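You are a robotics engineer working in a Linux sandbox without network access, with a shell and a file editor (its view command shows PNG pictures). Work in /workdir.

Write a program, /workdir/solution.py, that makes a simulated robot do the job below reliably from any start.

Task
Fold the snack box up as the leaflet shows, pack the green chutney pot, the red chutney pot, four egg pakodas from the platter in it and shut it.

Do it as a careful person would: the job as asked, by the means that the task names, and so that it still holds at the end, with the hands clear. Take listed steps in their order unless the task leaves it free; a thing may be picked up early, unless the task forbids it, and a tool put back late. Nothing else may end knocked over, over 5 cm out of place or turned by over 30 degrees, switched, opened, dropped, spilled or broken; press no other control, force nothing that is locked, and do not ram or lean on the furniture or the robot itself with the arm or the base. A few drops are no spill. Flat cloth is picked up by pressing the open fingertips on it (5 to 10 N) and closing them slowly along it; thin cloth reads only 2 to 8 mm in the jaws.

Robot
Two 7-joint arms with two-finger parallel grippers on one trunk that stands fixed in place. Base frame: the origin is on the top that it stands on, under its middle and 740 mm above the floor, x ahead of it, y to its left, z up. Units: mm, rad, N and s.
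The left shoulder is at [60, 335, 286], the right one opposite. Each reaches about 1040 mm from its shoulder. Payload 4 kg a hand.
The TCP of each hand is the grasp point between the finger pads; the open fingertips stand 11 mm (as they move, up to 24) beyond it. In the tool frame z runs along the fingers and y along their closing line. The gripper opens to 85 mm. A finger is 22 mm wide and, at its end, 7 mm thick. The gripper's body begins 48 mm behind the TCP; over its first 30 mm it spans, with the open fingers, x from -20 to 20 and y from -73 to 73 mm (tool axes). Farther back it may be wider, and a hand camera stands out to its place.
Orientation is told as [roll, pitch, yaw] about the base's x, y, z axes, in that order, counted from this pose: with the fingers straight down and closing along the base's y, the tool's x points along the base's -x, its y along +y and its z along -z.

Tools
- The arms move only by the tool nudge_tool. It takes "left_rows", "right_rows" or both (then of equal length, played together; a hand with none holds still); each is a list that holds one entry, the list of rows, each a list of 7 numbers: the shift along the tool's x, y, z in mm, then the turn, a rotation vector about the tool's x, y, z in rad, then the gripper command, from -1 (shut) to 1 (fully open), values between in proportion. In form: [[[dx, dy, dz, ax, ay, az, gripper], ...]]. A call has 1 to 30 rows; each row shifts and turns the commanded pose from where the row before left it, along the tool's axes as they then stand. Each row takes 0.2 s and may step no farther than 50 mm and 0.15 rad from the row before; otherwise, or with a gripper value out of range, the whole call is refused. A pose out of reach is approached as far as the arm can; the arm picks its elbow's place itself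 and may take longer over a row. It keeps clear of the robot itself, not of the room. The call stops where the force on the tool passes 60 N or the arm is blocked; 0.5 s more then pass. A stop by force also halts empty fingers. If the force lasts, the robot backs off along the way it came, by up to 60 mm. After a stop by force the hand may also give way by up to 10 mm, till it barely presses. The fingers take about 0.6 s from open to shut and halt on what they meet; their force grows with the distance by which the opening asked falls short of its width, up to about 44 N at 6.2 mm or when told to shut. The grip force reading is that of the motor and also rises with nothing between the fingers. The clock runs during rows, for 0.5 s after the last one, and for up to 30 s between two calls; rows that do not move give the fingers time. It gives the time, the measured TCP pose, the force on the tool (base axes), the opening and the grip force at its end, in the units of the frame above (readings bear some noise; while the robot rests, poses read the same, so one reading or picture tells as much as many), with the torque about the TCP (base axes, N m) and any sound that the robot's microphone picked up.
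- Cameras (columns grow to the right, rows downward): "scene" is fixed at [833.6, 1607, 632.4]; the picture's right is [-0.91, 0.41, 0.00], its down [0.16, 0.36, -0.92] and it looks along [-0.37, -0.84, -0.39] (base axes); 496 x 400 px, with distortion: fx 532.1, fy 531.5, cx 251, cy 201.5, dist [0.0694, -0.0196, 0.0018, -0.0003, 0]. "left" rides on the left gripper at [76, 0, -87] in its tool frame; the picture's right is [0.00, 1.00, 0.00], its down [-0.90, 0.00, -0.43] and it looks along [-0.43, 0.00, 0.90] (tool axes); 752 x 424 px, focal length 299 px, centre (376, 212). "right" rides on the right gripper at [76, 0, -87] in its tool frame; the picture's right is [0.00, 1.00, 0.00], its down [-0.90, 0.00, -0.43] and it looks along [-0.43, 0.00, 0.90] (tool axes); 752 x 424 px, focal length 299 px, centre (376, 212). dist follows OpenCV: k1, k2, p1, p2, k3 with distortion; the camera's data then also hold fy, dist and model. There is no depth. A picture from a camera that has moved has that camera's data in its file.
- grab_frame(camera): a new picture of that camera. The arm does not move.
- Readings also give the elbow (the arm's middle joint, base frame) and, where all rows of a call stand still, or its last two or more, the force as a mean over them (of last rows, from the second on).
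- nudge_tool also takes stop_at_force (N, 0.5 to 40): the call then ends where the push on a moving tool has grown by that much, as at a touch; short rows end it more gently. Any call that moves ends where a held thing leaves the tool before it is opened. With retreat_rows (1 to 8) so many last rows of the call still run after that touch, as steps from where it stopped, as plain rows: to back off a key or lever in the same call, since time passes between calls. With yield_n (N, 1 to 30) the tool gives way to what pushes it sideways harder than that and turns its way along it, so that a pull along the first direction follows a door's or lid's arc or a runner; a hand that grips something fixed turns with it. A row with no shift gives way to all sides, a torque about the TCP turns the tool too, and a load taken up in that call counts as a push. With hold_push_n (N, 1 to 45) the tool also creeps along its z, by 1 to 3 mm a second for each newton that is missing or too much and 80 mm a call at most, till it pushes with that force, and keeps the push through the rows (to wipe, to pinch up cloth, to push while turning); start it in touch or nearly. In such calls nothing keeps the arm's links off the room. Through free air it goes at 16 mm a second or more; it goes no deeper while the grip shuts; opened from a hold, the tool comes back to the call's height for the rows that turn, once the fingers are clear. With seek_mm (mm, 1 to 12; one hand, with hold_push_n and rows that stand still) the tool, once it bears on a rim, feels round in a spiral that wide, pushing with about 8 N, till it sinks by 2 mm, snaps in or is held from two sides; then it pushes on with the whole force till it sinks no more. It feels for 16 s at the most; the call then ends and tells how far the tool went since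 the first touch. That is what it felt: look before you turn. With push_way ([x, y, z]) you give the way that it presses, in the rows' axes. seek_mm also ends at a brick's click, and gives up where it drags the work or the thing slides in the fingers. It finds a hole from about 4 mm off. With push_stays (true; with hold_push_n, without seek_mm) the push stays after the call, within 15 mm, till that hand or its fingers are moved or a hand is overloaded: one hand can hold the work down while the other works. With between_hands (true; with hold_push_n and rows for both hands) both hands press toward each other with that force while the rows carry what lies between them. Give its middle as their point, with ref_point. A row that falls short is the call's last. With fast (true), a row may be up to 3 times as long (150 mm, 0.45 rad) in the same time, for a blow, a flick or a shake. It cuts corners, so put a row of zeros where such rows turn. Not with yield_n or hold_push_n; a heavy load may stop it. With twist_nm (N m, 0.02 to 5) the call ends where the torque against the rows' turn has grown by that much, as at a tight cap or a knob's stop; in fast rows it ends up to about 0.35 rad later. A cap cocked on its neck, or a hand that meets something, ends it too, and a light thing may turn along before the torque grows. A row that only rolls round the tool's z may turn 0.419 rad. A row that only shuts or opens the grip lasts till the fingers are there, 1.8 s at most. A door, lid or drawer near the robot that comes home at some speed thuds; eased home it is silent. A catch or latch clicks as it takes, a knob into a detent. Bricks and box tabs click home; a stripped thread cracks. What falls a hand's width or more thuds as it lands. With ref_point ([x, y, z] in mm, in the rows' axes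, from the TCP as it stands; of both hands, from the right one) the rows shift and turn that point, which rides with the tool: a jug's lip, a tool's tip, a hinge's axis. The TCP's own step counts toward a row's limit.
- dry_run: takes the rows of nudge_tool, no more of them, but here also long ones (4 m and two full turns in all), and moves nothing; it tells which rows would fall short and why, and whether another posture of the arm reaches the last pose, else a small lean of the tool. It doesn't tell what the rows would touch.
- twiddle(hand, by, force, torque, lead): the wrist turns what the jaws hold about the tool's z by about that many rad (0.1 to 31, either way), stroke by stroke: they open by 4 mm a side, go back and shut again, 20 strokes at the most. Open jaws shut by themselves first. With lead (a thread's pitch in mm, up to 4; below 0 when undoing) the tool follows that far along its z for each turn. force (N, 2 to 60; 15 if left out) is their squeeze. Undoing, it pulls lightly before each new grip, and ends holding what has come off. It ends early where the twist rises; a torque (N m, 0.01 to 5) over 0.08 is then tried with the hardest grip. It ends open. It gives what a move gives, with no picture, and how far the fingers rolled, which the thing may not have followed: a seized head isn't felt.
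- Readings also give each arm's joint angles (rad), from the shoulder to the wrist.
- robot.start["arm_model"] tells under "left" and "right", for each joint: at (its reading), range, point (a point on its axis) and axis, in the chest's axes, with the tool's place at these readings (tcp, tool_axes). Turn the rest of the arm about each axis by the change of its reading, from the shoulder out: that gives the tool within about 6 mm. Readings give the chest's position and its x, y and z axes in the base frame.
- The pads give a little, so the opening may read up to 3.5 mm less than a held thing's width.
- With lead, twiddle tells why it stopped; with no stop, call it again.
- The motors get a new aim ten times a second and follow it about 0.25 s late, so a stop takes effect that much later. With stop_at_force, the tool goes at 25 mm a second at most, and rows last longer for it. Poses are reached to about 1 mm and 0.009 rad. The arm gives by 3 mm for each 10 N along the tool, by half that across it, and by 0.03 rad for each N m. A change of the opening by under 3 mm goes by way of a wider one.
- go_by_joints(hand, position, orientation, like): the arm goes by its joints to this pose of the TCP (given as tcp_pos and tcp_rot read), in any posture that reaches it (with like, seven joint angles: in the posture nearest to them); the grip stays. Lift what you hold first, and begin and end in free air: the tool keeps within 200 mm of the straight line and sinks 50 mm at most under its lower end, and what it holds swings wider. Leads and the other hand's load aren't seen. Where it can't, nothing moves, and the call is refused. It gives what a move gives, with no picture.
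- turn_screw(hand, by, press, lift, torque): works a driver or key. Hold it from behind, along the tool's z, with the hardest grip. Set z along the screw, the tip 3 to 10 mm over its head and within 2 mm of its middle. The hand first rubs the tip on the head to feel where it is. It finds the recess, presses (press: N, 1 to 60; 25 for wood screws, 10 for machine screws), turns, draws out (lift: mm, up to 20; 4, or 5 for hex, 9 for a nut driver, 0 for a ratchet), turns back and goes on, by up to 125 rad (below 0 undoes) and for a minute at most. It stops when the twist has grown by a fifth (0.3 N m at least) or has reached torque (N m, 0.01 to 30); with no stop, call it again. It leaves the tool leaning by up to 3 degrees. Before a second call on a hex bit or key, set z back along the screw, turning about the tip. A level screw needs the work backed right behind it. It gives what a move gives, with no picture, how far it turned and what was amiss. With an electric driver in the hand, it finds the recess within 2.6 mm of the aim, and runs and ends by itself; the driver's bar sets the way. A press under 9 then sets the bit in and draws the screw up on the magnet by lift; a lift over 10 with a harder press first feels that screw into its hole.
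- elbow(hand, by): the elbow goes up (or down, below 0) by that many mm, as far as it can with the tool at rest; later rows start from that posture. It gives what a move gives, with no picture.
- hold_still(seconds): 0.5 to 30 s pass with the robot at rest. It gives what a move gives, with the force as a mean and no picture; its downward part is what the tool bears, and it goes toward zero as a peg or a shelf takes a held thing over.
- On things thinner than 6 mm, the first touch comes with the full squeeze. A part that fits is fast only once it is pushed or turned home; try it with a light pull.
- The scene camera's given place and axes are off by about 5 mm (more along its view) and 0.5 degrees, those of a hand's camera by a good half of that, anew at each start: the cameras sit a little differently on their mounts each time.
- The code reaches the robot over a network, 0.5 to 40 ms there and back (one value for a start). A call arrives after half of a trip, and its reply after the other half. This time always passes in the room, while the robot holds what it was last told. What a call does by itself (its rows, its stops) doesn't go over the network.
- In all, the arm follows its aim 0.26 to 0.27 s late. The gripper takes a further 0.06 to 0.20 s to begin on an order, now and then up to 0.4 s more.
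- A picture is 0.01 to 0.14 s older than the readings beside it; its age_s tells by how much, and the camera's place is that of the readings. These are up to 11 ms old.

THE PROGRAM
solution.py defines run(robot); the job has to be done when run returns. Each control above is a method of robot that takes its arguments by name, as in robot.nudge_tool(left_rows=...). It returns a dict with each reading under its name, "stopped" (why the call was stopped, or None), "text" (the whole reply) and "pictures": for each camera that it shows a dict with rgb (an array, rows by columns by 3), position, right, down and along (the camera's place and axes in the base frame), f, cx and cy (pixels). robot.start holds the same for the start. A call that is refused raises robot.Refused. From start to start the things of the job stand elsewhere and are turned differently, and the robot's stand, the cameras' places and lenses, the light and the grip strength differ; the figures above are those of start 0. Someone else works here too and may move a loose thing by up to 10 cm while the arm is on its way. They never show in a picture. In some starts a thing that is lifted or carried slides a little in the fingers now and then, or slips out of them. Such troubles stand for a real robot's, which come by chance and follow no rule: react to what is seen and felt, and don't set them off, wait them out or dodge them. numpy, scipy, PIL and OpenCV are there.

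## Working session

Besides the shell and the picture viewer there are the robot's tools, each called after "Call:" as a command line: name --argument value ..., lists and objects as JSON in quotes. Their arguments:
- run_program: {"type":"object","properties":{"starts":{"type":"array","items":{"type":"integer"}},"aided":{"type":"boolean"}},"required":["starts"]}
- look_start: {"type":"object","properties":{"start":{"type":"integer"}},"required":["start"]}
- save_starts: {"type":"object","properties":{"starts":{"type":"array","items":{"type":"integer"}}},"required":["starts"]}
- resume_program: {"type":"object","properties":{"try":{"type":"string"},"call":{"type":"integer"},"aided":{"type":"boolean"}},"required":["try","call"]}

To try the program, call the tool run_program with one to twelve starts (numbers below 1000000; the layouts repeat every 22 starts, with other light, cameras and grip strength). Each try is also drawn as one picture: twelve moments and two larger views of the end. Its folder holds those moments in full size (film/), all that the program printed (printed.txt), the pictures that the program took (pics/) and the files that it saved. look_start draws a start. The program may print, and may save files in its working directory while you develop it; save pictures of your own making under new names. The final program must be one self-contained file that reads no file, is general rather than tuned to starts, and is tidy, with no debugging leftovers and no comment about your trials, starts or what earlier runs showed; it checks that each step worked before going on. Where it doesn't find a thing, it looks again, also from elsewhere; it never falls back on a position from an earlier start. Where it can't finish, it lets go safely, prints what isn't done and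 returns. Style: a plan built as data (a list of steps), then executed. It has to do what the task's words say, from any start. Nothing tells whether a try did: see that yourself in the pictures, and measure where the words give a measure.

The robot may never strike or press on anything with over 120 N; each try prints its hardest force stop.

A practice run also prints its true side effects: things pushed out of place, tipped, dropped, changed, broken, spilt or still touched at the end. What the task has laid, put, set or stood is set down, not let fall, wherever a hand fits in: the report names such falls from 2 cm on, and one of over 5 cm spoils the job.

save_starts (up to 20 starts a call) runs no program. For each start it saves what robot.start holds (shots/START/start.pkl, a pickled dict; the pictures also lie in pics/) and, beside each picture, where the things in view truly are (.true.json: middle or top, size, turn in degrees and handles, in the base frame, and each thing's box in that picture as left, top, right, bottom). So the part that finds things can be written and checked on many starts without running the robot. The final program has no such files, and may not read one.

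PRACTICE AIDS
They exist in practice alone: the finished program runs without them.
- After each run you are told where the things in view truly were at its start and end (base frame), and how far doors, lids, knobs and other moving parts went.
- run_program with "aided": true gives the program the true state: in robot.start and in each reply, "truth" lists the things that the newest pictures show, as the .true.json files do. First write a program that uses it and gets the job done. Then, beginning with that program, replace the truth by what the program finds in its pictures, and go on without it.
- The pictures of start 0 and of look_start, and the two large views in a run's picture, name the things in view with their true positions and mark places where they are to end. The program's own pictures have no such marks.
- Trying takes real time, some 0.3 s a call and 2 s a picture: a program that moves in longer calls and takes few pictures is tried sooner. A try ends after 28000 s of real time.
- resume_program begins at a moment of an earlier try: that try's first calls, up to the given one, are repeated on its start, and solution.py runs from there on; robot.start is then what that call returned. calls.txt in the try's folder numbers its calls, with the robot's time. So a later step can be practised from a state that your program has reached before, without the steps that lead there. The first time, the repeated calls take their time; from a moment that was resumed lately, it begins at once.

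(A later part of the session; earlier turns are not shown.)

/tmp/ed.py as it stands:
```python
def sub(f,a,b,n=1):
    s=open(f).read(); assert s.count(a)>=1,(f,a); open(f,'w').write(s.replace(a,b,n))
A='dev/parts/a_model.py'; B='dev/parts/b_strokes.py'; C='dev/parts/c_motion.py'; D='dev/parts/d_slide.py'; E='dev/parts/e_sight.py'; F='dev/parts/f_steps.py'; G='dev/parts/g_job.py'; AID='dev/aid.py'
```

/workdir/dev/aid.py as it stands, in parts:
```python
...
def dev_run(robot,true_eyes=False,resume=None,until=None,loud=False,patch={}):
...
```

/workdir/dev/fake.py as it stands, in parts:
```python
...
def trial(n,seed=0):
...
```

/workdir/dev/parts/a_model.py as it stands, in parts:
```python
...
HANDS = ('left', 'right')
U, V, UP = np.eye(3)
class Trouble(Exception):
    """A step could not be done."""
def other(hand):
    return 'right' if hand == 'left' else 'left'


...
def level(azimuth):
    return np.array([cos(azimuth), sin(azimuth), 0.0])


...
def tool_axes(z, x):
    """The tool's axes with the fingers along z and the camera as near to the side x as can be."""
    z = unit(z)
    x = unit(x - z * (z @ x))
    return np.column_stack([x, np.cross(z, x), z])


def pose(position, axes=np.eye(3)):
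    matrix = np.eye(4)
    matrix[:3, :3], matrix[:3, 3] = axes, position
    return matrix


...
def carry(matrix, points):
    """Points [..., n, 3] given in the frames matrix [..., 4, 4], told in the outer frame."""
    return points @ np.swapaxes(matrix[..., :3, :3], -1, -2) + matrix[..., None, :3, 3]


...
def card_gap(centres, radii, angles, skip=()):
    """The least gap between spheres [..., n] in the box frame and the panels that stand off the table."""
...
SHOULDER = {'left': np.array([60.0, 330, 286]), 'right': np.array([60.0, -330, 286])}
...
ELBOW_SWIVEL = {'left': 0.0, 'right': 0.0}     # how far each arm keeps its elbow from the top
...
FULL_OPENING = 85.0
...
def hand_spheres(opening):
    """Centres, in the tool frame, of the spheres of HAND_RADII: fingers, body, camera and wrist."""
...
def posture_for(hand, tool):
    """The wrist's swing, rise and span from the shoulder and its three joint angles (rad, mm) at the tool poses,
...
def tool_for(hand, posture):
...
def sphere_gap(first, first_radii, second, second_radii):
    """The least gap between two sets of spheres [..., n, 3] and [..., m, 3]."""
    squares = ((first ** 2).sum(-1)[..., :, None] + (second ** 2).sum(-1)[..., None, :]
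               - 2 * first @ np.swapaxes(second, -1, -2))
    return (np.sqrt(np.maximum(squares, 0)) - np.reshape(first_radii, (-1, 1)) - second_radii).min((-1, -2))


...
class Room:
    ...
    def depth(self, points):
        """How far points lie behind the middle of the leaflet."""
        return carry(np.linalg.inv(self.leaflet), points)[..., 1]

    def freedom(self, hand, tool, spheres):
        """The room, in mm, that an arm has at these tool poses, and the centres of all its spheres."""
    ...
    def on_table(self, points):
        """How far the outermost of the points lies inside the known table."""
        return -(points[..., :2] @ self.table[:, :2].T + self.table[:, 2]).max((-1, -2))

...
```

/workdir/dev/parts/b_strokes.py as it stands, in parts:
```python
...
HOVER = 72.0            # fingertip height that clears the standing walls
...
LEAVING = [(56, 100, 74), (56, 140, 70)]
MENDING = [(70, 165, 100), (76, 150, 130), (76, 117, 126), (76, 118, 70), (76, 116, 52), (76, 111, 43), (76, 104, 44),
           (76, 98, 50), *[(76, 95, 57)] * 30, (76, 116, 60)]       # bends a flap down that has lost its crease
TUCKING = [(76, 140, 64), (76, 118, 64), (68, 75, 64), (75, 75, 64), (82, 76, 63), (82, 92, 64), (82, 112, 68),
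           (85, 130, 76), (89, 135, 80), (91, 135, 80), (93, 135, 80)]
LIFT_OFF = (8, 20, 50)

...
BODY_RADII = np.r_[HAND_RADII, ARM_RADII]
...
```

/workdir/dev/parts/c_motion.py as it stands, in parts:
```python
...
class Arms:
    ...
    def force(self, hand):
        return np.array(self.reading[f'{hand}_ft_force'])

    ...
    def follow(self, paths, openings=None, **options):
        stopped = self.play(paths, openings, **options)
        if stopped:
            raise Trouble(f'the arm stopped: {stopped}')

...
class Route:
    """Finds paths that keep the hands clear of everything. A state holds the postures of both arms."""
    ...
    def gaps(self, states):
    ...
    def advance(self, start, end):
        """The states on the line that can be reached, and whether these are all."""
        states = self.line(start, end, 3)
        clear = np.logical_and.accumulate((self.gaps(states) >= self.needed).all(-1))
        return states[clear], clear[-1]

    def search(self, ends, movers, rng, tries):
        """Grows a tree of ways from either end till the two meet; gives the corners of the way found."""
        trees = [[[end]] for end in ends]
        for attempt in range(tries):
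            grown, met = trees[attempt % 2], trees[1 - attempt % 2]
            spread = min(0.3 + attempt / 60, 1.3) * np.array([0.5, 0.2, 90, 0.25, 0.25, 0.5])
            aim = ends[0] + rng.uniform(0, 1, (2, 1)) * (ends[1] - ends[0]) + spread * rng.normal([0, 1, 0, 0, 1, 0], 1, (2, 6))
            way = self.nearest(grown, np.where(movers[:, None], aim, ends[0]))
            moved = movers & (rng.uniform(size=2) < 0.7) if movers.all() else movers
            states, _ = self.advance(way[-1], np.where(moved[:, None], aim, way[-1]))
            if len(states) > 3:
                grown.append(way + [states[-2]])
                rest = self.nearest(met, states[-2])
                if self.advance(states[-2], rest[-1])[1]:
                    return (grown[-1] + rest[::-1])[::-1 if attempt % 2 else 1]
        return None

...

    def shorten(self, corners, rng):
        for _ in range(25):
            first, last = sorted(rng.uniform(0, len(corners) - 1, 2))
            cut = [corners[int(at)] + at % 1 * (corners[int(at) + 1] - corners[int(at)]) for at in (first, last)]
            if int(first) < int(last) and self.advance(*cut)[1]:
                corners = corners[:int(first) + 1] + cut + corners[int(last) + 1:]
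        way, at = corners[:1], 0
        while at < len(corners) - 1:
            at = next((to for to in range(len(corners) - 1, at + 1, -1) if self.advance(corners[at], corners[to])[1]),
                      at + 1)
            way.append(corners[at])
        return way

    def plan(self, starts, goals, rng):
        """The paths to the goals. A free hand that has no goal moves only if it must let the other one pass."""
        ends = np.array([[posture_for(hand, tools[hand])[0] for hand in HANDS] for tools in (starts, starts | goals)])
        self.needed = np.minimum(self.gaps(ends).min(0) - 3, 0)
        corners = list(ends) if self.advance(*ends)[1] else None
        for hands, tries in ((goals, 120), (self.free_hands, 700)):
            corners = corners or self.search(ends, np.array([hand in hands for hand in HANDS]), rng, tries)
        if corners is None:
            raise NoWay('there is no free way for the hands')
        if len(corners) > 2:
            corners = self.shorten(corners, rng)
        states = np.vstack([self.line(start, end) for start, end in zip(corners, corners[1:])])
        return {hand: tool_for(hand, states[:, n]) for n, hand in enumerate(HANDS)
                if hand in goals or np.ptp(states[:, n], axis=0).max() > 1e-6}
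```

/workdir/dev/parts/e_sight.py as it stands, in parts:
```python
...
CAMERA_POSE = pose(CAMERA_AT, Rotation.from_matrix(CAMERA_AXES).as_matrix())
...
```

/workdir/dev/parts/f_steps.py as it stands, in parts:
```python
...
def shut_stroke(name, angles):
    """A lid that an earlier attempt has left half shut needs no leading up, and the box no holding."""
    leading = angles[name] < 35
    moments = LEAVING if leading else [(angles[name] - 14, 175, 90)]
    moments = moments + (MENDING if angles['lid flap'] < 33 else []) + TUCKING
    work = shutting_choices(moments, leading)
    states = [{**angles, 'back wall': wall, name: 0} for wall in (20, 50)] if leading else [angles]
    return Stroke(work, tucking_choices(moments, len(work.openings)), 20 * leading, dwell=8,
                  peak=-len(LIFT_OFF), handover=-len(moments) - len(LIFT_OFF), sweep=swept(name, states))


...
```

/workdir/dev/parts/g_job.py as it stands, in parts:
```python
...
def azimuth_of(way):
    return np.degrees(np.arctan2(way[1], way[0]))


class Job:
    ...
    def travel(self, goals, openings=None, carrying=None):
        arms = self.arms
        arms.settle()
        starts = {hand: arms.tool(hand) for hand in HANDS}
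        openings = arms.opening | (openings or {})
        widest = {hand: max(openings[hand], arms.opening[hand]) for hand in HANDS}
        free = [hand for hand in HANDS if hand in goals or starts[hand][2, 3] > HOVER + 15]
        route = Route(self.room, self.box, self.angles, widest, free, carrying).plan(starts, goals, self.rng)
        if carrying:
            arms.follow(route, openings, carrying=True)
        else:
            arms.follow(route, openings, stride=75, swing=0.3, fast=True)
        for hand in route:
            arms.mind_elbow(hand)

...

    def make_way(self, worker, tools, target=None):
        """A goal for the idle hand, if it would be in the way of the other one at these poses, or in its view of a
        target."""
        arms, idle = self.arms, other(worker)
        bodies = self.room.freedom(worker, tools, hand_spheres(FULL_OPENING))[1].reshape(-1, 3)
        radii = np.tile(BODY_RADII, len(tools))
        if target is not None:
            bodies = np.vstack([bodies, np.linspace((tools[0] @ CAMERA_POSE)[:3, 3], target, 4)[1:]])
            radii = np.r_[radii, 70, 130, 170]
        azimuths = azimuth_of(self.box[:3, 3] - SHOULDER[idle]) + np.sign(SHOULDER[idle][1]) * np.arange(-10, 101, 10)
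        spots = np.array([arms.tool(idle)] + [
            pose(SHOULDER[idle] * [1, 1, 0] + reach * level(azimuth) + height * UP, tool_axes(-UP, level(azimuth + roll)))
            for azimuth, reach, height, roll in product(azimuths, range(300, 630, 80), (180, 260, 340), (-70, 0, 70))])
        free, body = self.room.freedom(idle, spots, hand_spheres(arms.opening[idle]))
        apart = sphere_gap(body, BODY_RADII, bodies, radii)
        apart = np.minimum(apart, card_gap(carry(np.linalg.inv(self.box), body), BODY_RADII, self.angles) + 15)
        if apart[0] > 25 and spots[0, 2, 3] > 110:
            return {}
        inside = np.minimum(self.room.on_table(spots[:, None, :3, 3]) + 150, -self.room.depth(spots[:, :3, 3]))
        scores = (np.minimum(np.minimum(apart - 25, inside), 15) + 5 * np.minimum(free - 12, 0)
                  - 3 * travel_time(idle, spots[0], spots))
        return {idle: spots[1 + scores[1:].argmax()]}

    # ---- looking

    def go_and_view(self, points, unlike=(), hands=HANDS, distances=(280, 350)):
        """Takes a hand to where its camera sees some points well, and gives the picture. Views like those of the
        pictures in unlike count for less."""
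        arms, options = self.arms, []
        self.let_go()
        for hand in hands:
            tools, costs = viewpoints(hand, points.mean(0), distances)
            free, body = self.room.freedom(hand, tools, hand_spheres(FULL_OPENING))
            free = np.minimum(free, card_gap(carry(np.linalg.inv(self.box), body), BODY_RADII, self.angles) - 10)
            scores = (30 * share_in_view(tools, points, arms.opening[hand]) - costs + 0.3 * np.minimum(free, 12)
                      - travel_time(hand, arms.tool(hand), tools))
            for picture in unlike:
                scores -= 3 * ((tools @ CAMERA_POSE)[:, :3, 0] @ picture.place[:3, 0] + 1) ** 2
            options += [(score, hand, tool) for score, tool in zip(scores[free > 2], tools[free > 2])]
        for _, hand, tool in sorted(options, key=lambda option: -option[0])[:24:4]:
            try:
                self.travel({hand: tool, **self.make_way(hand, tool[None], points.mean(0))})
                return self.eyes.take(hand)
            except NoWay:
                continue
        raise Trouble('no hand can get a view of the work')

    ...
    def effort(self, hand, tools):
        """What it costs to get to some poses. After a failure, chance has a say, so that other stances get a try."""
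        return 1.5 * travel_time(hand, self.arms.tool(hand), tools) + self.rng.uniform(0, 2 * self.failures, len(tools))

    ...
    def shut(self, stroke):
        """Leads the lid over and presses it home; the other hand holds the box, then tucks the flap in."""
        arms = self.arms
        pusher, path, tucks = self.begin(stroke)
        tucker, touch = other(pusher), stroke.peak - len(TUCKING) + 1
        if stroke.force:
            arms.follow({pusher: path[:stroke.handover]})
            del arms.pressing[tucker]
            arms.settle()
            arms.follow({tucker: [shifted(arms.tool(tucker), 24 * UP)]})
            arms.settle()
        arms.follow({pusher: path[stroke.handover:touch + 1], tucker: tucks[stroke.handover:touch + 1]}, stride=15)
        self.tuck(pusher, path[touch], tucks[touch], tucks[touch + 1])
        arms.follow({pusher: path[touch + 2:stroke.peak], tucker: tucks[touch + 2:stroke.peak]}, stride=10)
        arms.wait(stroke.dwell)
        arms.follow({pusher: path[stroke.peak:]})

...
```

```bash
cd /workdir; python - <<'E'
exec(open('/tmp/ed.py').read())
s=open(B).read()
i=s.index("MENDING = "); j=s.index("LIFT_OFF = ")
s=s[:i]+'''TUCKING = [(76, 140, 64), (76, 118, 64), (68, 75, 64), (75, 75, 64), (82, 76, 63), (82, 92, 64), (82, 112, 68),
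           (85, 130, 76), (90, 135, 80), (93, 135, 80)]
'''+s[j:]
open(B,'w').write(s)
sub(F,"""    moments = moments + (MENDING if angles['lid flap'] < 33 else []) + TUCKING
""","""    lower = np.clip(0.18 * (50 - angles['lid flap']), -2, 5)    # brings the flap's edge to the same height
    moments = moments + [(lid + lower, u, z) for lid, u, z in TUCKING[:2]] + TUCKING[2:]
""")
sub(G,"""        arms.follow({pusher: path[touch + 2:stroke.peak], tucker: tucks[touch + 2:stroke.peak]}, stride=10)
        arms.wait""","""        arms.follow({pusher: path[touch + 2:stroke.peak - 1], tucker: tucks[touch + 2:stroke.peak - 1]}, stride=10)
        if arms.force(pusher)[2] > 6.5 and self.failures < 2:
            arms.follow({pusher: path[[touch + 1]]})
            raise Trouble('the flap has not gone in')
        arms.follow({pusher: path[[stroke.peak - 1]]})
        arms.wait""")
E
cat > solution.py <<'E'
exec(open('/workdir/dev/aid.py').read())
def run(robot): dev_run(robot,true_eyes=True)
E
OMP_NUM_THREADS=1 timeout 570 python dev/fake.py 9 20 > /tmp/f1.txt 2>&1 & OMP_NUM_THREADS=1 timeout 570 python dev/fake.py 4 10 1 > /tmp/f2.txt 2>&1; wait; cat /tmp/f1.txt /tmp/f2.txt | cut -c1-330
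```

```text
pack the green chutney pot: there is no free way for the hands
pack egg pakoda 2 of 4: there is no free way for the hands
9 ok sim 750s calls 278 pics 102 cpu 195s [L-123,-342,173] [R77,-542,-103] lw rw lfe rfe iw fw [R-43,-502,167] fw [R237,-542,-7] lbe [R-43,-542,-169] rbe [R-43,-502,167] rw lf [R177,-522,-13] lw bw p p p p p p [R177,-462,59] l
20 ok sim 550s calls 240 pics 90 cpu 51s [L239,400,24] rw lw rfe lfe iw fw fw [R359,420,18] lbe [L339,420,-48] rbe [L359,420,18] rw lw [L239,600,90] lf [L239,480,-90] bw p p p p p p l
4 ok sim 526s calls 217 pics 81 cpu 51s [L162,-158,56] rw lw lfe rfe iw fw fw [R282,42,62] rbe lbe rw lw lf bw p p p p p p [R242,-18,38] l
turn the right back ear in: no hand can get a view of the work
turn the right back ear in: no hand can get a view of the work
move the box: there is no free way for the hands
move the box: there is no free way for the hands
move the box: there is no free way for the hands
move the box: there is no free way for the hands
move the box: there is no free way for the hands
move the box: there is no free way for the hands
10 FAIL too many attempts have failed sim 345s calls 149 pics 61 cpu 214s [L219,355,3] lw rw [R239,435,51] rfe lfe iw fw [L279,315,27] fw [R319,335,33] lbe [L259,295,-51] [R-61,155,-153] rbe
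1 ok sim 560s calls 226 pics 84 cpu 68s [R163,193,-60] rw lw lfe rfe iw fw fw [R243,13,-90] rbe lbe lf lw [L243,333,84] rw bw [R203,113,144] p p p p p p l
```

```bash
cd /workdir; sed -n 35,52p dev/fake.py; cat > /tmp/t.py <<'E'
import sys; sys.argv=sys.argv[:1]
exec(open('/workdir/dev/fake.py').read())
P=Route.plan
def plan(s,starts,goals,rng):
    try: return P(s,starts,goals,rng)
    except NoWay:
        ends=np.array([[posture_for(h,t[h])[0] for h in HANDS] for t in (starts,starts|goals)])
        print(list(goals),s.free_hands); print(np.round(ends,2).tolist()); print(s.gaps(ends)); print([starts[h][:3,3] for h in HANDS],[g[:3,3] for g in goals.values()])
        pickle.dump((s,starts,goals,dict(ELBOW_SWIVEL)),open('/tmp/noway.pkl','wb')); os._exit(0)
Route.plan=plan
trial(10)
E
OMP_NUM_THREADS=1 timeout 570 python -u /tmp/t.py
```

```text
        return foot
def trial(n,seed=0):
    rb=Fake(n); ELBOW_SWIVEL.update(left=0.,right=0.); j=Job(rb); box,room=world(n); out=[]; t0=time.time()
    if seed:
        g=np.random.default_rng(seed*100+n)
        for _ in range(200):
            b=shifted(box,g.uniform(40,100)*level(g.uniform(0,360))); pts=card_points({})
            if room.card_room(b,pts,pts[:0])>0 and room.on_table(carry(b,PANELS['floor'].outline))>-30: box=b; break
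    j.eyes.world=box,room
    do,sl=j.tick_off,j.slide
    def do2(step): do(step); out.append(''.join(w[0] for w in getattr(step,'panel','p').split()))
    def sl2(h,g,p,o): sl(h,g,p,o); out.append(f"[{h[0].upper()}{','.join(str(round(x)) for x in flat_place(j.box))}]")
    j.tick_off,j.slide=do2,sl2
    try: j.work(); res='ok'
    except Trouble as e: res=f'FAIL {e}'
    print(n,res,f'sim {rb.t:.0f}s calls {rb.calls} pics {j.eyes.n} cpu {time.time()-t0:.0f}s',' '.join(out),flush=True)
if __name__=='__main__':
    for a in sys.argv[1:]: trial(*map(int,a.split(':')))
['right', 'left'] ['left', 'right']
[[[-2.47, 0.37, 316.03, 0.27, 0.7, 0.5], [1.55, 0.27, 426.24, 1.47, 1.47, -1.47]], [[-1.48, 0.64, 474.1, 0.0, 1.15, 1.22], [1.83, 0.47, 638.61, 1.06, 1.9, 2.24]]]
[[ 35.7  39.5  62.5  29.3  18.2  53.6  40.3]
 [ 15.1  95.  219.4  15.5  95.  225.1  34.4]]
[array([-90.4, 143. , 102.8]), array([ 47.8, 147.3,  96.7])] [array([-71.3, 196.5, 268.5]), array([ 95.4, -48.4, 260. ])]
```

```bash
cd /workdir; python - <<'E'
exec(open('/tmp/ed.py').read())
s=open(G).read()
i=s.index("    def make_way("); j=s.index("    # ---- looking")
s=s[:i]+'''    def make_way(self, worker, tools, target=None):
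        """A goal for the idle hand, if it would be in the way of the other one at these poses, or in its view of a
        target."""
        arms, idle = self.arms, other(worker)
        bodies = self.room.freedom(worker, tools, hand_spheres(FULL_OPENING))[1].reshape(-1, 3)
        radii = np.tile(BODY_RADII, len(tools))
        if target is not None:
            bodies = np.vstack([bodies, np.linspace((tools[0] @ CAMERA_POSE)[:3, 3], target, 4)[1:]])
            radii = np.r_[radii, 70, 130, 170]
        azimuths = azimuth_of(self.box[:3, 3] - SHOULDER[idle]) + np.arange(-100, 101, 10)
        spots = np.array([arms.tool(idle)] + [
            pose(SHOULDER[idle] * [1, 1, 0] + reach * level(azimuth) + height * UP, tool_axes(-UP, level(azimuth + roll)))
            for azimuth, reach, height, roll in product(azimuths, range(220, 630, 80), (180, 260, 340), (-70, 0, 70))])
        free, body = self.room.freedom(idle, spots, hand_spheres(arms.opening[idle]))
        apart = sphere_gap(body, BODY_RADII, bodies, radii)
        apart = np.minimum(apart, card_gap(carry(np.linalg.inv(self.box), body), BODY_RADII, self.angles) + 15)
        if apart[0] > 25 and spots[0, 2, 3] > 110:
            return {}
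        passing = sphere_gap(self.underway(idle, spots), BODY_RADII, self.underway(worker, tools[:1]), BODY_RADII).min(0)
        inside = np.minimum(self.room.on_table(spots[:, None, :3, 3]) + 150, -self.room.depth(spots[:, :3, 3]))
        scores = (np.minimum(np.minimum(apart - 25, inside), 15) + 5 * np.minimum(free - 12, 0)
                  + 0.5 * np.minimum(passing, 0) - 2 * self.effort(idle, spots))
        return {idle: spots[1 + scores[1:].argmax()]}

    def underway(self, hand, goals):
        """The spheres of an arm at some moments of its plain way to each of the goals."""
        postures = np.linspace(posture_for(hand, self.arms.tool(hand)[None])[0], posture_for(hand, goals)[0], 6)[1:-1]
        return self.room.freedom(hand, tool_for(hand, postures), hand_spheres(self.arms.opening[hand]))[1]

'''+s[j:]
s=s.replace("""            options += [(score, hand, tool) for score, tool in zip(scores[free > 2], tools[free > 2])]
        for _, hand, tool in sorted(options, key=lambda option: -option[0])[:24:4]:""","""            ranks = np.flatnonzero(free > 2)[np.argsort(-scores[free > 2])]
            options += [(scores[rank] - 3 * turn_, hand, tools[rank]) for turn_, rank in enumerate(ranks[:24:8])]
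        for _, hand, tool in sorted(options, key=lambda option: -option[0]):""").replace("turn_","count")
open(G,'w').write(s)
E
OMP_NUM_THREADS=1 timeout 570 python dev/fake.py 9 20 0 > /tmp/f1.txt 2>&1 & OMP_NUM_THREADS=1 timeout 570 python dev/fake.py 10 5 7 > /tmp/f2.txt 2>&1; wait; cat /tmp/f1.txt /tmp/f2.txt | cut -c1-330
```

```text
move the box: there is no free way for the hands
move the box: there is no free way for the hands
move the box: there is no free way for the hands
move the box: there is no free way for the hands
move the box: there is no free way for the hands
move the box: there is no free way for the hands
9 FAIL too many attempts have failed sim 54s calls 28 pics 19 cpu 123s [L-123,-342,173]
20 ok sim 549s calls 240 pics 90 cpu 59s [L239,400,24] rw lw rfe lfe iw fw fw [R359,420,18] lbe [L339,420,-48] rbe [L359,420,18] rw lw [L239,600,90] lf [L239,480,-90] bw p p p p p p l
0 ok sim 575s calls 246 pics 93 cpu 67s [L315,500,52] lw rw rfe lfe iw fw [L275,360,22] fw [L255,600,70] [L255,420,-170] lbe [L355,580,58] [L515,440,10] rbe rw lf lw [L295,420,-98] bw p p p p p p l
turn the right back ear in: there is no free way for the hands
turn the right back ear in: there is no free way for the hands
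turn the right back ear in: there is no free way for the hands
turn the right back ear in: there is no free way for the hands
turn the right back ear in: there is no free way for the hands
turn the right back ear in: there is no free way for the hands
10 FAIL too many attempts have failed sim 311s calls 137 pics 58 cpu 70s [L219,355,3] lw rw [R239,435,51] rfe lfe iw fw [L279,315,27] fw [R319,335,33] lbe [L259,295,-51] [R-61,155,-153]
5 ok sim 497s calls 220 pics 81 cpu 45s [L267,380,31] lw rw rfe lfe iw fw fw [L267,300,-113] rbe lbe lf rw lw bw [L367,460,-101] p p p p p p l
7 ok sim 511s calls 226 pics 84 cpu 59s [R282,432,20] rw lw rfe lfe iw fw fw [L402,392,14] rbe lbe [L222,292,-124] lf rw lw bw [L342,472,-88] p p p p p p l
```

```bash
cd /workdir; python - <<'E'
exec(open('/tmp/ed.py').read())
sub(C,'''        trees = [[[end]] for end in ends]
''','''        if self.advance(*ends)[1]:
            return list(ends)
        trees = [[[end]] for end in ends]
''')
sub(C,'''        corners = list(ends) if self.advance(*ends)[1] else None
        for hands, tries in ((goals, 120), (self.free_hands, 700)):
            corners = corners or self.search(ends, np.array([hand in hands for hand in HANDS]), rng, tries)
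        if corners is None:
''','''        told, free = (np.isin(HANDS, list(hands)) for hands in (goals, self.free_hands))
        corners = (self.search(ends, told, rng, 120) or self.search(ends, free, rng, 250)
                   or (self.by_turns(ends, rng) if free.all() else None) or self.search(ends, free, rng, 600))
        if corners is None:
''')
sub(C,'''    def shorten(self''','''    def by_turns(self, ends, rng):
        """A way on which one arm swings aside and waits there while the other one goes to its goal."""
        for swing, first in product((0.0, 0.9, -0.6, 2.0), np.eye(2, dtype=bool)):
            stops = ends[[0, 0, 1, 1]]
            stops[1:3, first] = [swing if first[0] else -swing, 0.55, 430, 0, 1.0, 0]
            if (self.gaps(stops) >= self.needed).all():
                corners = [stops[0]]
                for leg, movers in enumerate((first, ~first, first)):
                    way = corners and self.search(stops[leg:leg + 2], movers, rng, 150)
                    corners = way and corners + way[1:]
                if corners:
                    return corners
        return None

    def shorten(self''')
sub(G,"free = [hand for hand in HANDS if hand in goals or starts[hand][2, 3] > HOVER + 15]","free = [hand for hand in HANDS if hand in goals or starts[hand][2, 3] > HOVER - 12 and hand not in arms.pressing]")
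E
cat > /tmp/t2.py <<'E'
exec(open('/workdir/dev/lib.py').read())
for h,sw in (('left',0),('right',0),('right',-78)):
    ELBOW_SWIVEL[h]=sw
    T=tool_for(h,np.array([0,0.55,430,0,1.0,0])); print(T[:3,3]-SHOULDER[h]*[1,1,0],T[:3,2],posture_for(h,T)[1])
    print(np.round(posture_for(h,pose(SHOULDER[h]*[1,1,0]+[340,0,260],tool_axes(-UP,U)))[0],2).tolist())
E
python /tmp/t2.py
```

```text
[352.8   0.  201.6] [-0.  0. -1.] 21.49169422947321
[0.0, 0.7, 442.69, 0.0, 1.13, 0.0]
[352.8   0.  201.6] [-0.  0. -1.] 21.49169422947321
[0.0, 0.7, 442.69, 0.0, 1.13, 0.0]
[ 246.7 -250.8  374.7] [-0.4 -0.8 -0.4] 127.49999999999999
[0.0, 0.7, 442.69, 0.86, 1.7, -1.11]
```

```bash
cd /workdir; python - <<'E'
exec(open('/tmp/ed.py').read())
sub(C,'''        for swing, first in product((0.0, 0.9, -0.6, 2.0), np.eye(2, dtype=bool)):
            stops = ends[[0, 0, 1, 1]]
            stops[1:3, first] = [swing if first[0] else -swing, 0.55, 430, 0, 1.0, 0]
''','''        for swing, (hand, first) in product((0, 50, -35, 115), zip(HANDS, np.eye(2, dtype=bool))):
            stops, way = ends[[0, 0, 1, 1]], level(swing * np.sign(SHOULDER[hand][1]))
            stops[1:3, first] = posture_for(hand, pose(SHOULDER[hand] + 360 * way - 80 * UP, tool_axes(-UP, way)))[0]
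''')
sub(C,'''                    way = corners and self.search(stops[leg:leg + 2], movers, rng, 150)
                    corners = way and corners + way[1:]''','''                    found = corners and self.search(stops[leg:leg + 2], movers, rng, 150)
                    corners = found and corners + found[1:]''')
E
OMP_NUM_THREADS=1 timeout 570 python dev/fake.py 9 > /tmp/f1.txt 2>&1 & OMP_NUM_THREADS=1 timeout 570 python dev/fake.py 10 > /tmp/f2.txt 2>&1; wait; cat /tmp/f1.txt /tmp/f2.txt | cut -c1-330
```

```text
move the box: there is no free way for the hands
move the box: there is no free way for the hands
move the box: there is no free way for the hands
9 ok sim 755s calls 278 pics 102 cpu 261s [L-123,-342,173] [R177,-562,-73] lw rw rfe lfe iw fw [R-43,-502,167] fw [R237,-542,-7] lbe [R-43,-542,-169] rbe [R-43,-502,167] rw lf [R177,-522,-13] lw bw p p p p p p [R177,-462,59] l
turn the right back ear in: there is no free way for the hands
turn the right back ear in: there is no free way for the hands
turn the right back ear in: there is no free way for the hands
turn the right back ear in: there is no free way for the hands
turn the right back ear in: there is no free way for the hands
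turn the right back ear in: there is no free way for the hands
10 FAIL too many attempts have failed sim 311s calls 137 pics 58 cpu 93s [L219,355,3] lw rw [R239,435,51] rfe lfe iw fw [L279,315,27] fw [R319,335,33] lbe [L259,295,-51] [R-61,155,-153]
```

```bash
cd /workdir; wc -l dev/parts/*.py dev/*.py; cat dev/parts/a_model.py
```

```text
   352 dev/parts/a_model.py
   368 dev/parts/b_strokes.py
   272 dev/parts/c_motion.py
   121 dev/parts/d_slide.py
    63 dev/parts/e_sight.py
   135 dev/parts/f_steps.py
   480 dev/parts/g_job.py
   120 dev/aid.py
     9 dev/angles.py
   112 dev/base.py
     8 dev/crops.py
    52 dev/fake.py
    36 dev/kin.py
    26 dev/lib.py
   164 dev/lid.py
    21 dev/ov.py
    29 dev/pack.py
    17 dev/s1.py
    17 dev/s2.py
    27 dev/s3.py
    17 dev/sheet.py
    15 dev/showlog.py
    19 dev/swivel.py
    29 dev/t1.py
    27 dev/t2.py
     4 dev/t3.py
  2540 total
"""Folds the snack box, packs two chutney pots and four pakodas in it and shuts it.

Lengths are in mm and angles in degrees unless a name says otherwise. The box frame has its origin under the
middle of the box's floor, u toward the front wall, v toward the right wall and z up.
"""
import re
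from contextlib import suppress
from dataclasses import dataclass, field, replace
from functools import lru_cache, partial
from itertools import groupby, product

import cv2
import numpy as np
from scipy import ndimage, optimize, sparse
from scipy.sparse import csgraph
from scipy.spatial import ConvexHull
from scipy.spatial.transform import Rotation

HANDS = ('left', 'right')
U, V, UP = np.eye(3)


class Trouble(Exception):
    """A step could not be done."""


def other(hand):
    return 'right' if hand == 'left' else 'left'


def sin(deg):
    return np.sin(np.radians(deg))


def cos(deg):
    return np.cos(np.radians(deg))


def unit(vector):
    return np.asarray(vector, float) / np.linalg.norm(vector, axis=-1, keepdims=True)


def level(azimuth):
    return np.array([cos(azimuth), sin(azimuth), 0.0])


def wrap(deg):
    return (deg + 180) % 360 - 180


def turn(axis, deg):
    return Rotation.from_rotvec(np.radians(deg) * unit(axis)).as_matrix()


def tool_axes(z, x):
    """The tool's axes with the fingers along z and the camera as near to the side x as can be."""
    z = unit(z)
    x = unit(x - z * (z @ x))
    return np.column_stack([x, np.cross(z, x), z])


def pose(position, axes=np.eye(3)):
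    matrix = np.eye(4)
    matrix[:3, :3], matrix[:3, 3] = axes, position
    return matrix


def flat_pose(x, y, heading):
    """Poses on the table; the arguments may be arrays of one shape."""
    zero = np.zeros(np.shape(heading))
    rows = [cos(heading), -sin(heading), zero, x, sin(heading), cos(heading), zero, y, zero, zero, zero + 1, zero,
            zero, zero, zero, zero + 1]
    return np.stack(rows, -1).reshape(*zero.shape, 4, 4)


def flat_place(matrix):
    return np.array([matrix[0, 3], matrix[1, 3], heading_of(matrix)])


def heading_of(matrix):
    return np.degrees(np.arctan2(matrix[1, 0], matrix[0, 0]))


def shifted(matrix, shift):
    return pose(shift) @ matrix


def carry(matrix, points):
    """Points [..., n, 3] given in the frames matrix [..., 4, 4], told in the outer frame."""
    return points @ np.swapaxes(matrix[..., :3, :3], -1, -2) + matrix[..., None, :3, 3]


# ---------------------------------------------------------------- the blank

CARD = 3.2


@dataclass(frozen=True)
class Panel:
    parent: str
    hinge: np.ndarray       # middle of the crease, on the flat blank
    out: np.ndarray         # the way from the crease across the panel
    width: float
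    outline: np.ndarray     # corners at half the card's thickness


def make_panels():
    def panel(parent, hinge, out, outline):
        outline = np.array([[u, v, CARD / 2] for u, v in outline])
        hinge = np.array([*hinge, CARD / 2])
        return Panel(parent, hinge, out, ((outline - hinge) @ out).max(), outline)

    def strip(parent, start, end, half_start, half_end):
        corners = [(start, -half_start), (end, -half_end), (end, half_end), (start, half_start)]
        return panel(parent, (start, 0), np.sign(end - start) * U, corners)

    panels = {'floor': strip('', -91.4, 91.4, 86.5, 86.5),
              'front wall': strip('floor', 91.4, 144.5, 86.5, 86.5),
              'wall top': strip('front wall', 144.5, 151.3, 82.5, 82.5),
              'inner wall': strip('wall top', 151.3, 201, 82, 80.5),
              'back wall': strip('floor', -91.4, -145, 86.5, 86.5),
              'lid': strip('back wall', -145, -317, 81.5, 81.5),
              'lid flap': strip('lid', -317, -362, 75, 66)}
    wall = [(-88, 86.5), (88, 86.5), (88, 139.5), (-88, 139.5)]
    ear = [(88, 88.5), (147, 88.5), (147, 128), (128, 137.5), (88, 137.5)]
    wing = [(-151, 81.5), (-155, 95), (-165, 108), (-180, 119), (-200, 126.5), (-293, 126.5), (-310, 81.5)]
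    for side, sv in (('left', -1), ('right', 1)):
        panels[f'{side} wall'] = panel('floor', (0, 86.5 * sv), sv * V, [(u, v * sv) for u, v in wall])
        panels[f'{side} wing'] = panel('lid', (-246, 81.5 * sv), sv * V, [(u, v * sv) for u, v in wing])
        for end, su in (('front', 1), ('back', -1)):
            corners = [(u * su, v * sv) for u, v in ear]
            panels[f'{side} {end} ear'] = panel(f'{side} wall', (88 * su, 113 * sv), su * U, corners)
    return panels


PANELS = make_panels()


@lru_cache(4000)
def crease_move(name, angle):
    panel = PANELS[name]
    axes = turn(np.cross(panel.out, UP), angle)
    return pose(panel.hinge - axes @ panel.hinge, axes)


def panel_frames(angles):
    """For each panel, the move that takes it from the flat blank to where the crease angles put it."""
    frames = {'floor': np.eye(4)}
    for name, panel in PANELS.items():
        if panel.parent:
            frames[name] = frames[panel.parent] @ crease_move(name, angles.get(name, 0))
    return frames


def family(name):
    """A panel and all that hang on it."""
    return {name}.union(*(family(child) for child, panel in PANELS.items() if panel.parent == name))


def card_gap(centres, radii, angles, skip=()):
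    """The least gap between spheres [..., n] in the box frame and the panels that stand off the table."""
    gap = np.full(centres.shape[:-2], 99.0)
    for name, frame in panel_frames(angles).items():
        outline = PANELS[name].outline
        if name not in skip and carry(frame, outline)[:, 2].max() > 8:
            local = carry(np.linalg.inv(frame), centres)
            distance = np.linalg.norm(local - np.clip(local, outline.min(0), outline.max(0)), axis=-1)
            gap = np.minimum(gap, (distance - radii).min(-1) - CARD / 2)
    return gap


def card_points(angles, names=PANELS, step=22):
    """Points along the edges and the middle lines of panels, in the box frame."""
    points, frames = [], panel_frames(angles)
    for name in names:
        corners = carry(frames[name], PANELS[name].outline)
        lines = list(zip(corners, np.roll(corners, -1, 0)))
        if PANELS[name].width > 100:
            lines += [(corners[0], corners[2]), (corners[1], corners[3])]
        points += [np.linspace(start, end, int(np.linalg.norm(end - start) / step) + 1, endpoint=False)
                   for start, end in lines]
    return np.vstack(points)


# ---------------------------------------------------------------- the robot

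SHOULDER = {'left': np.array([60.0, 330, 286]), 'right': np.array([60.0, -330, 286])}
JOINT_SIGNS = {'left': np.array([-1, 1, 1, 1, 1, 1, 1]), 'right': np.array([1, 1, -1, 1, -1, 1, -1])}
ELBOW_SWIVEL = {'left': 0.0, 'right': 0.0}     # how far each arm keeps its elbow from the top
UPPER_ARM, FOREARM, WRIST = 420.8, 314.4, 309.5
FULL_OPENING = 85.0
FINGER_HALF_WIDTH, FINGER_THICKNESS = 11.0, 7.0
GIVE_ALONG, GIVE_ACROSS = 0.3, 0.62     # mm that the fingertip gives for each newton
HALF_TURN = np.diag([-1.0, -1, 1])
ARM_RADII = np.array([58.0, 58, 62, 52, 52])
HAND_RADII = np.array([11.0, 13, 18, 22, 20] * 2 + [42, 42, 30, 22, 48, 46, 58])
STAND = np.array([[x, y, z, r] for x, y, z, r in
                  [(0, 0, 25, 52), (42, 0, 60, 36), (-60, 0, 60, 42), (-130, 0, 860, 85)]
                  + [(-0.22 * z, 0, z, 38) for z in range(120, 800, 60)]
                  + [(60, y, z, 50) for y in (-330, 330) for z in (20, 70, 120, 170)]
                  + [(60, y, z, 66) for y in (-330, 330) for z in (230, 286)]], float)


def fingertip(opening):
    """How far the fingertips stand beyond the TCP."""
    return np.sqrt(57.06 ** 2 - (opening / 2 - 6.5) ** 2) - 33.36


def hand_spheres(opening):
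    """Centres, in the tool frame, of the spheres of HAND_RADII: fingers, body, camera and wrist."""
    half, tip = opening / 2, fingertip(opening)
    finger = [(half + 3, tip - 11), (half + 6, tip - 32), (half + 17, tip - 52), (40 + half / 4, -66),
              (half / 2 + 8, -38)]
    return np.array([(0, side * y, z) for side in (-1, 1) for y, z in finger]
                    + [(0, 0, -85), (0, 0, -125), (78, 0, -97), (48, 0, -122), (0, 0, -178), (0, 0, -240),
                       (0, 0, -WRIST)], float)


def yaw_pitch(yaw, pitch):
    cy, sy, cp, sp = np.cos(yaw), np.sin(yaw), np.cos(pitch), np.sin(pitch)
    rows = [cy * cp, -sy, cy * sp, sy * cp, cy, sy * sp, -sp, 0 * sp, cp]
    return np.stack(rows, -1).reshape(*np.shape(yaw), 3, 3)


def arm_plane(hand, swing, rise):
    """Axes with z from the shoulder to the wrist and the elbow toward -x."""
    return yaw_pitch(swing, np.pi / 2 - rise) @ turn(UP, ELBOW_SWIVEL[hand])


def elbow_angles(span):
    """The angles (rad) that the upper arm and the forearm make with the line from shoulder to wrist."""
    span = np.clip(span, 120, UPPER_ARM + FOREARM - 0.1)
    return (np.arccos((span ** 2 + UPPER_ARM ** 2 - FOREARM ** 2) / (2 * span * UPPER_ARM)),
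            np.arccos((span ** 2 + FOREARM ** 2 - UPPER_ARM ** 2) / (2 * span * FOREARM)))


def posture_for(hand, tool):
    """The wrist's swing, rise and span from the shoulder and its three joint angles (rad, mm) at the tool poses,
    and the room in mm that is left to the arm's limits."""
    wrist = tool[..., :3, 3] - WRIST * tool[..., :3, 2] - SHOULDER[hand]
    span, out = np.linalg.norm(wrist, axis=-1), np.linalg.norm(wrist[..., :2], axis=-1)
    swing, rise = np.arctan2(wrist[..., 1], wrist[..., 0]), np.arctan2(wrist[..., 2], out)
    upper, lower = elbow_angles(span)
    forearm = arm_plane(hand, swing, rise) @ yaw_pitch(0 * span, lower)
    rest = np.swapaxes(forearm, -1, -2) @ tool[..., :3, :3] @ HALF_TURN
    twist = np.arctan2(rest[..., 1, 2], rest[..., 0, 2])
    bend = np.arccos(np.clip(rest[..., 2, 2], -1, 1))
    roll = np.arctan2(rest[..., 2, 1], -rest[..., 2, 0])
    upright = 1.45 - rise - upper * (ELBOW_SWIVEL[hand] == 0)
    spare = np.min([2.9 - abs(swing), 2.5 - abs(twist), bend - 0.15, 2.0 - bend, 2.9 - abs(roll), upright], 0)
    room = np.min([span - 250, 726 - span, out - 200, 150 * spare], 0)
    return np.stack([swing, rise, span, twist, bend, roll], -1), room


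def tool_for(hand, posture):
    swing, rise, span, twist, bend, roll = np.moveaxis(posture, -1, 0)
    plane = arm_plane(hand, swing, rise)
    forearm = plane @ yaw_pitch(0 * span, elbow_angles(span)[1])
    axes = forearm @ yaw_pitch(twist, bend) @ yaw_pitch(roll, 0 * roll) @ HALF_TURN
    tool = np.zeros((*np.shape(swing), 4, 4))
    tool[..., :3, :3], tool[..., 3, 3] = axes, 1
    tool[..., :3, 3] = SHOULDER[hand] + span[..., None] * plane[..., 2] + WRIST * axes[..., 2]
    return tool


def arm_spheres(hand, posture):
    """Centres of the spheres of ARM_RADII, along the upper arm and the forearm."""
    plane, span = arm_plane(hand, posture[..., 0], posture[..., 1]), posture[..., 2:3]
    angle = elbow_angles(span)[0]
    elbow = UPPER_ARM * (np.cos(angle) * plane[..., 2] - np.sin(angle) * plane[..., 0])
    forearm = span * plane[..., 2] - elbow
    return SHOULDER[hand] + np.stack([0.36 * elbow, 0.68 * elbow, elbow, elbow + 0.35 * forearm,
                                      elbow + 0.68 * forearm], -2)


def highest_elbow(hand, posture):
    slope = posture[..., 1] + elbow_angles(posture[..., 2])[0]
    return SHOULDER[hand] + UPPER_ARM * yaw_pitch(posture[..., 0], -slope)[..., 0]


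def sphere_gap(first, first_radii, second, second_radii):
    """The least gap between two sets of spheres [..., n, 3] and [..., m, 3]."""
    squares = ((first ** 2).sum(-1)[..., :, None] + (second ** 2).sum(-1)[..., None, :]
               - 2 * first @ np.swapaxes(second, -1, -2))
    return (np.sqrt(np.maximum(squares, 0)) - np.reshape(first_radii, (-1, 1)) - second_radii).min((-1, -2))


# ---------------------------------------------------------------- the things around the box

PLATTER = np.array([82.5, 125.0, 12.0])     # half width, half length, height
FOOD_HEIGHT = 27.0
LEAFLET = np.array([210.0, 96.5, 265.0])    # half length, half depth, height; its face leans back by 30 degrees
MAP_SPAN, MAP_STEP = 1200, 4
HEADROOM = 745.0                            # shelves may hang this low on the leaflet's side of the table
BACKROOM = 190.0                            # and a wall may stand this near behind the leaflet's middle


@dataclass
class Room:
    leaflet: np.ndarray
    platter: np.ndarray
    table: np.ndarray           # half planes that bound a part of the table known to be there
    platter_height: float = PLATTER[2] + FOOD_HEIGHT
    maps: tuple = field(default=None, init=False)

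    def loose_gap(self, centres, radii):
        """The least gap between spheres and the leaflet or the platter with its food."""
        x, y, z = np.moveaxis(carry(np.linalg.inv(self.leaflet), centres), -1, 0)
        face = z * sin(30) - (y + LEAFLET[1]) * cos(30)
        section = np.max([face, y - LEAFLET[1], z - LEAFLET[2]], 0)
        ends = abs(x) - LEAFLET[0]
        leaflet = np.where((section > 0) & (ends > 0), np.hypot(section, ends), np.maximum(section, ends))
        beyond = abs(carry(np.linalg.inv(self.platter), centres)) - [*PLATTER[:2], self.platter_height]
        platter = np.linalg.norm(np.maximum(beyond, 0), axis=-1) + np.minimum(beyond.max(-1), 0)
        return (np.minimum(leaflet, platter) - radii).min(-1)

    def depth(self, points):
        """How far points lie behind the middle of the leaflet."""
        return carry(np.linalg.inv(self.leaflet), points)[..., 1]

    def freedom(self, hand, tool, spheres):
        """The room, in mm, that an arm has at these tool poses, and the centres of all its spheres."""
        posture, room = posture_for(hand, tool)
        grip, arm = carry(tool, spheres), arm_spheres(hand, posture)
        whole, radii = np.concatenate([grip, arm], -2), np.r_[HAND_RADII, ARM_RADII]
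        tops = np.stack([highest_elbow(hand, posture), grip[..., -1, :]], -2)
        overhead = np.maximum(HEADROOM - ARM_RADII.max() - tops[..., 2], -200 - self.depth(tops)).min(-1)
        behind = (BACKROOM - HAND_RADII - self.depth(grip)).min(-1)
        room = np.min([room, overhead, behind, self.loose_gap(whole, radii) - 8,
                       sphere_gap(grip, HAND_RADII, STAND[:, :3], STAND[:, 3]) - 10], 0)
        return room, whole

    def on_table(self, points):
        """How far the outermost of the points lies inside the known table."""
        return -(points[..., :2] @ self.table[:, :2].T + self.table[:, 2]).max((-1, -2))

    def card_room(self, places, flat, raised):
        """The least gap that points of the card have to the things on the table, with the box at each of some
        places. Card that lies flat can pass under the robot's stand."""
        if self.maps is None:
            axis = np.arange(-MAP_SPAN, MAP_SPAN + 1, MAP_STEP)
            spots = np.stack(np.meshgrid(axis, axis, [0.0], indexing='ij'), -1)
            loose = self.loose_gap(spots, 0)
            feet = STAND[STAND[:, 2] < 200]
            stand = (np.linalg.norm(spots[..., :2] - feet[:, :2], axis=-1) - feet[:, 3]).min(-1)
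            self.maps = loose, np.minimum(loose, stand)
        gaps = []
        for points, clearance in zip((flat, raised), self.maps):
            cells = np.rint(carry(places, points)[..., :2] / MAP_STEP)
            cells = np.clip(cells.astype(int) + MAP_SPAN // MAP_STEP, 0, len(clearance) - 1)
            gaps.append(clearance[cells[..., 0], cells[..., 1]].min(-1, initial=99))
        return np.minimum(*gaps)
```

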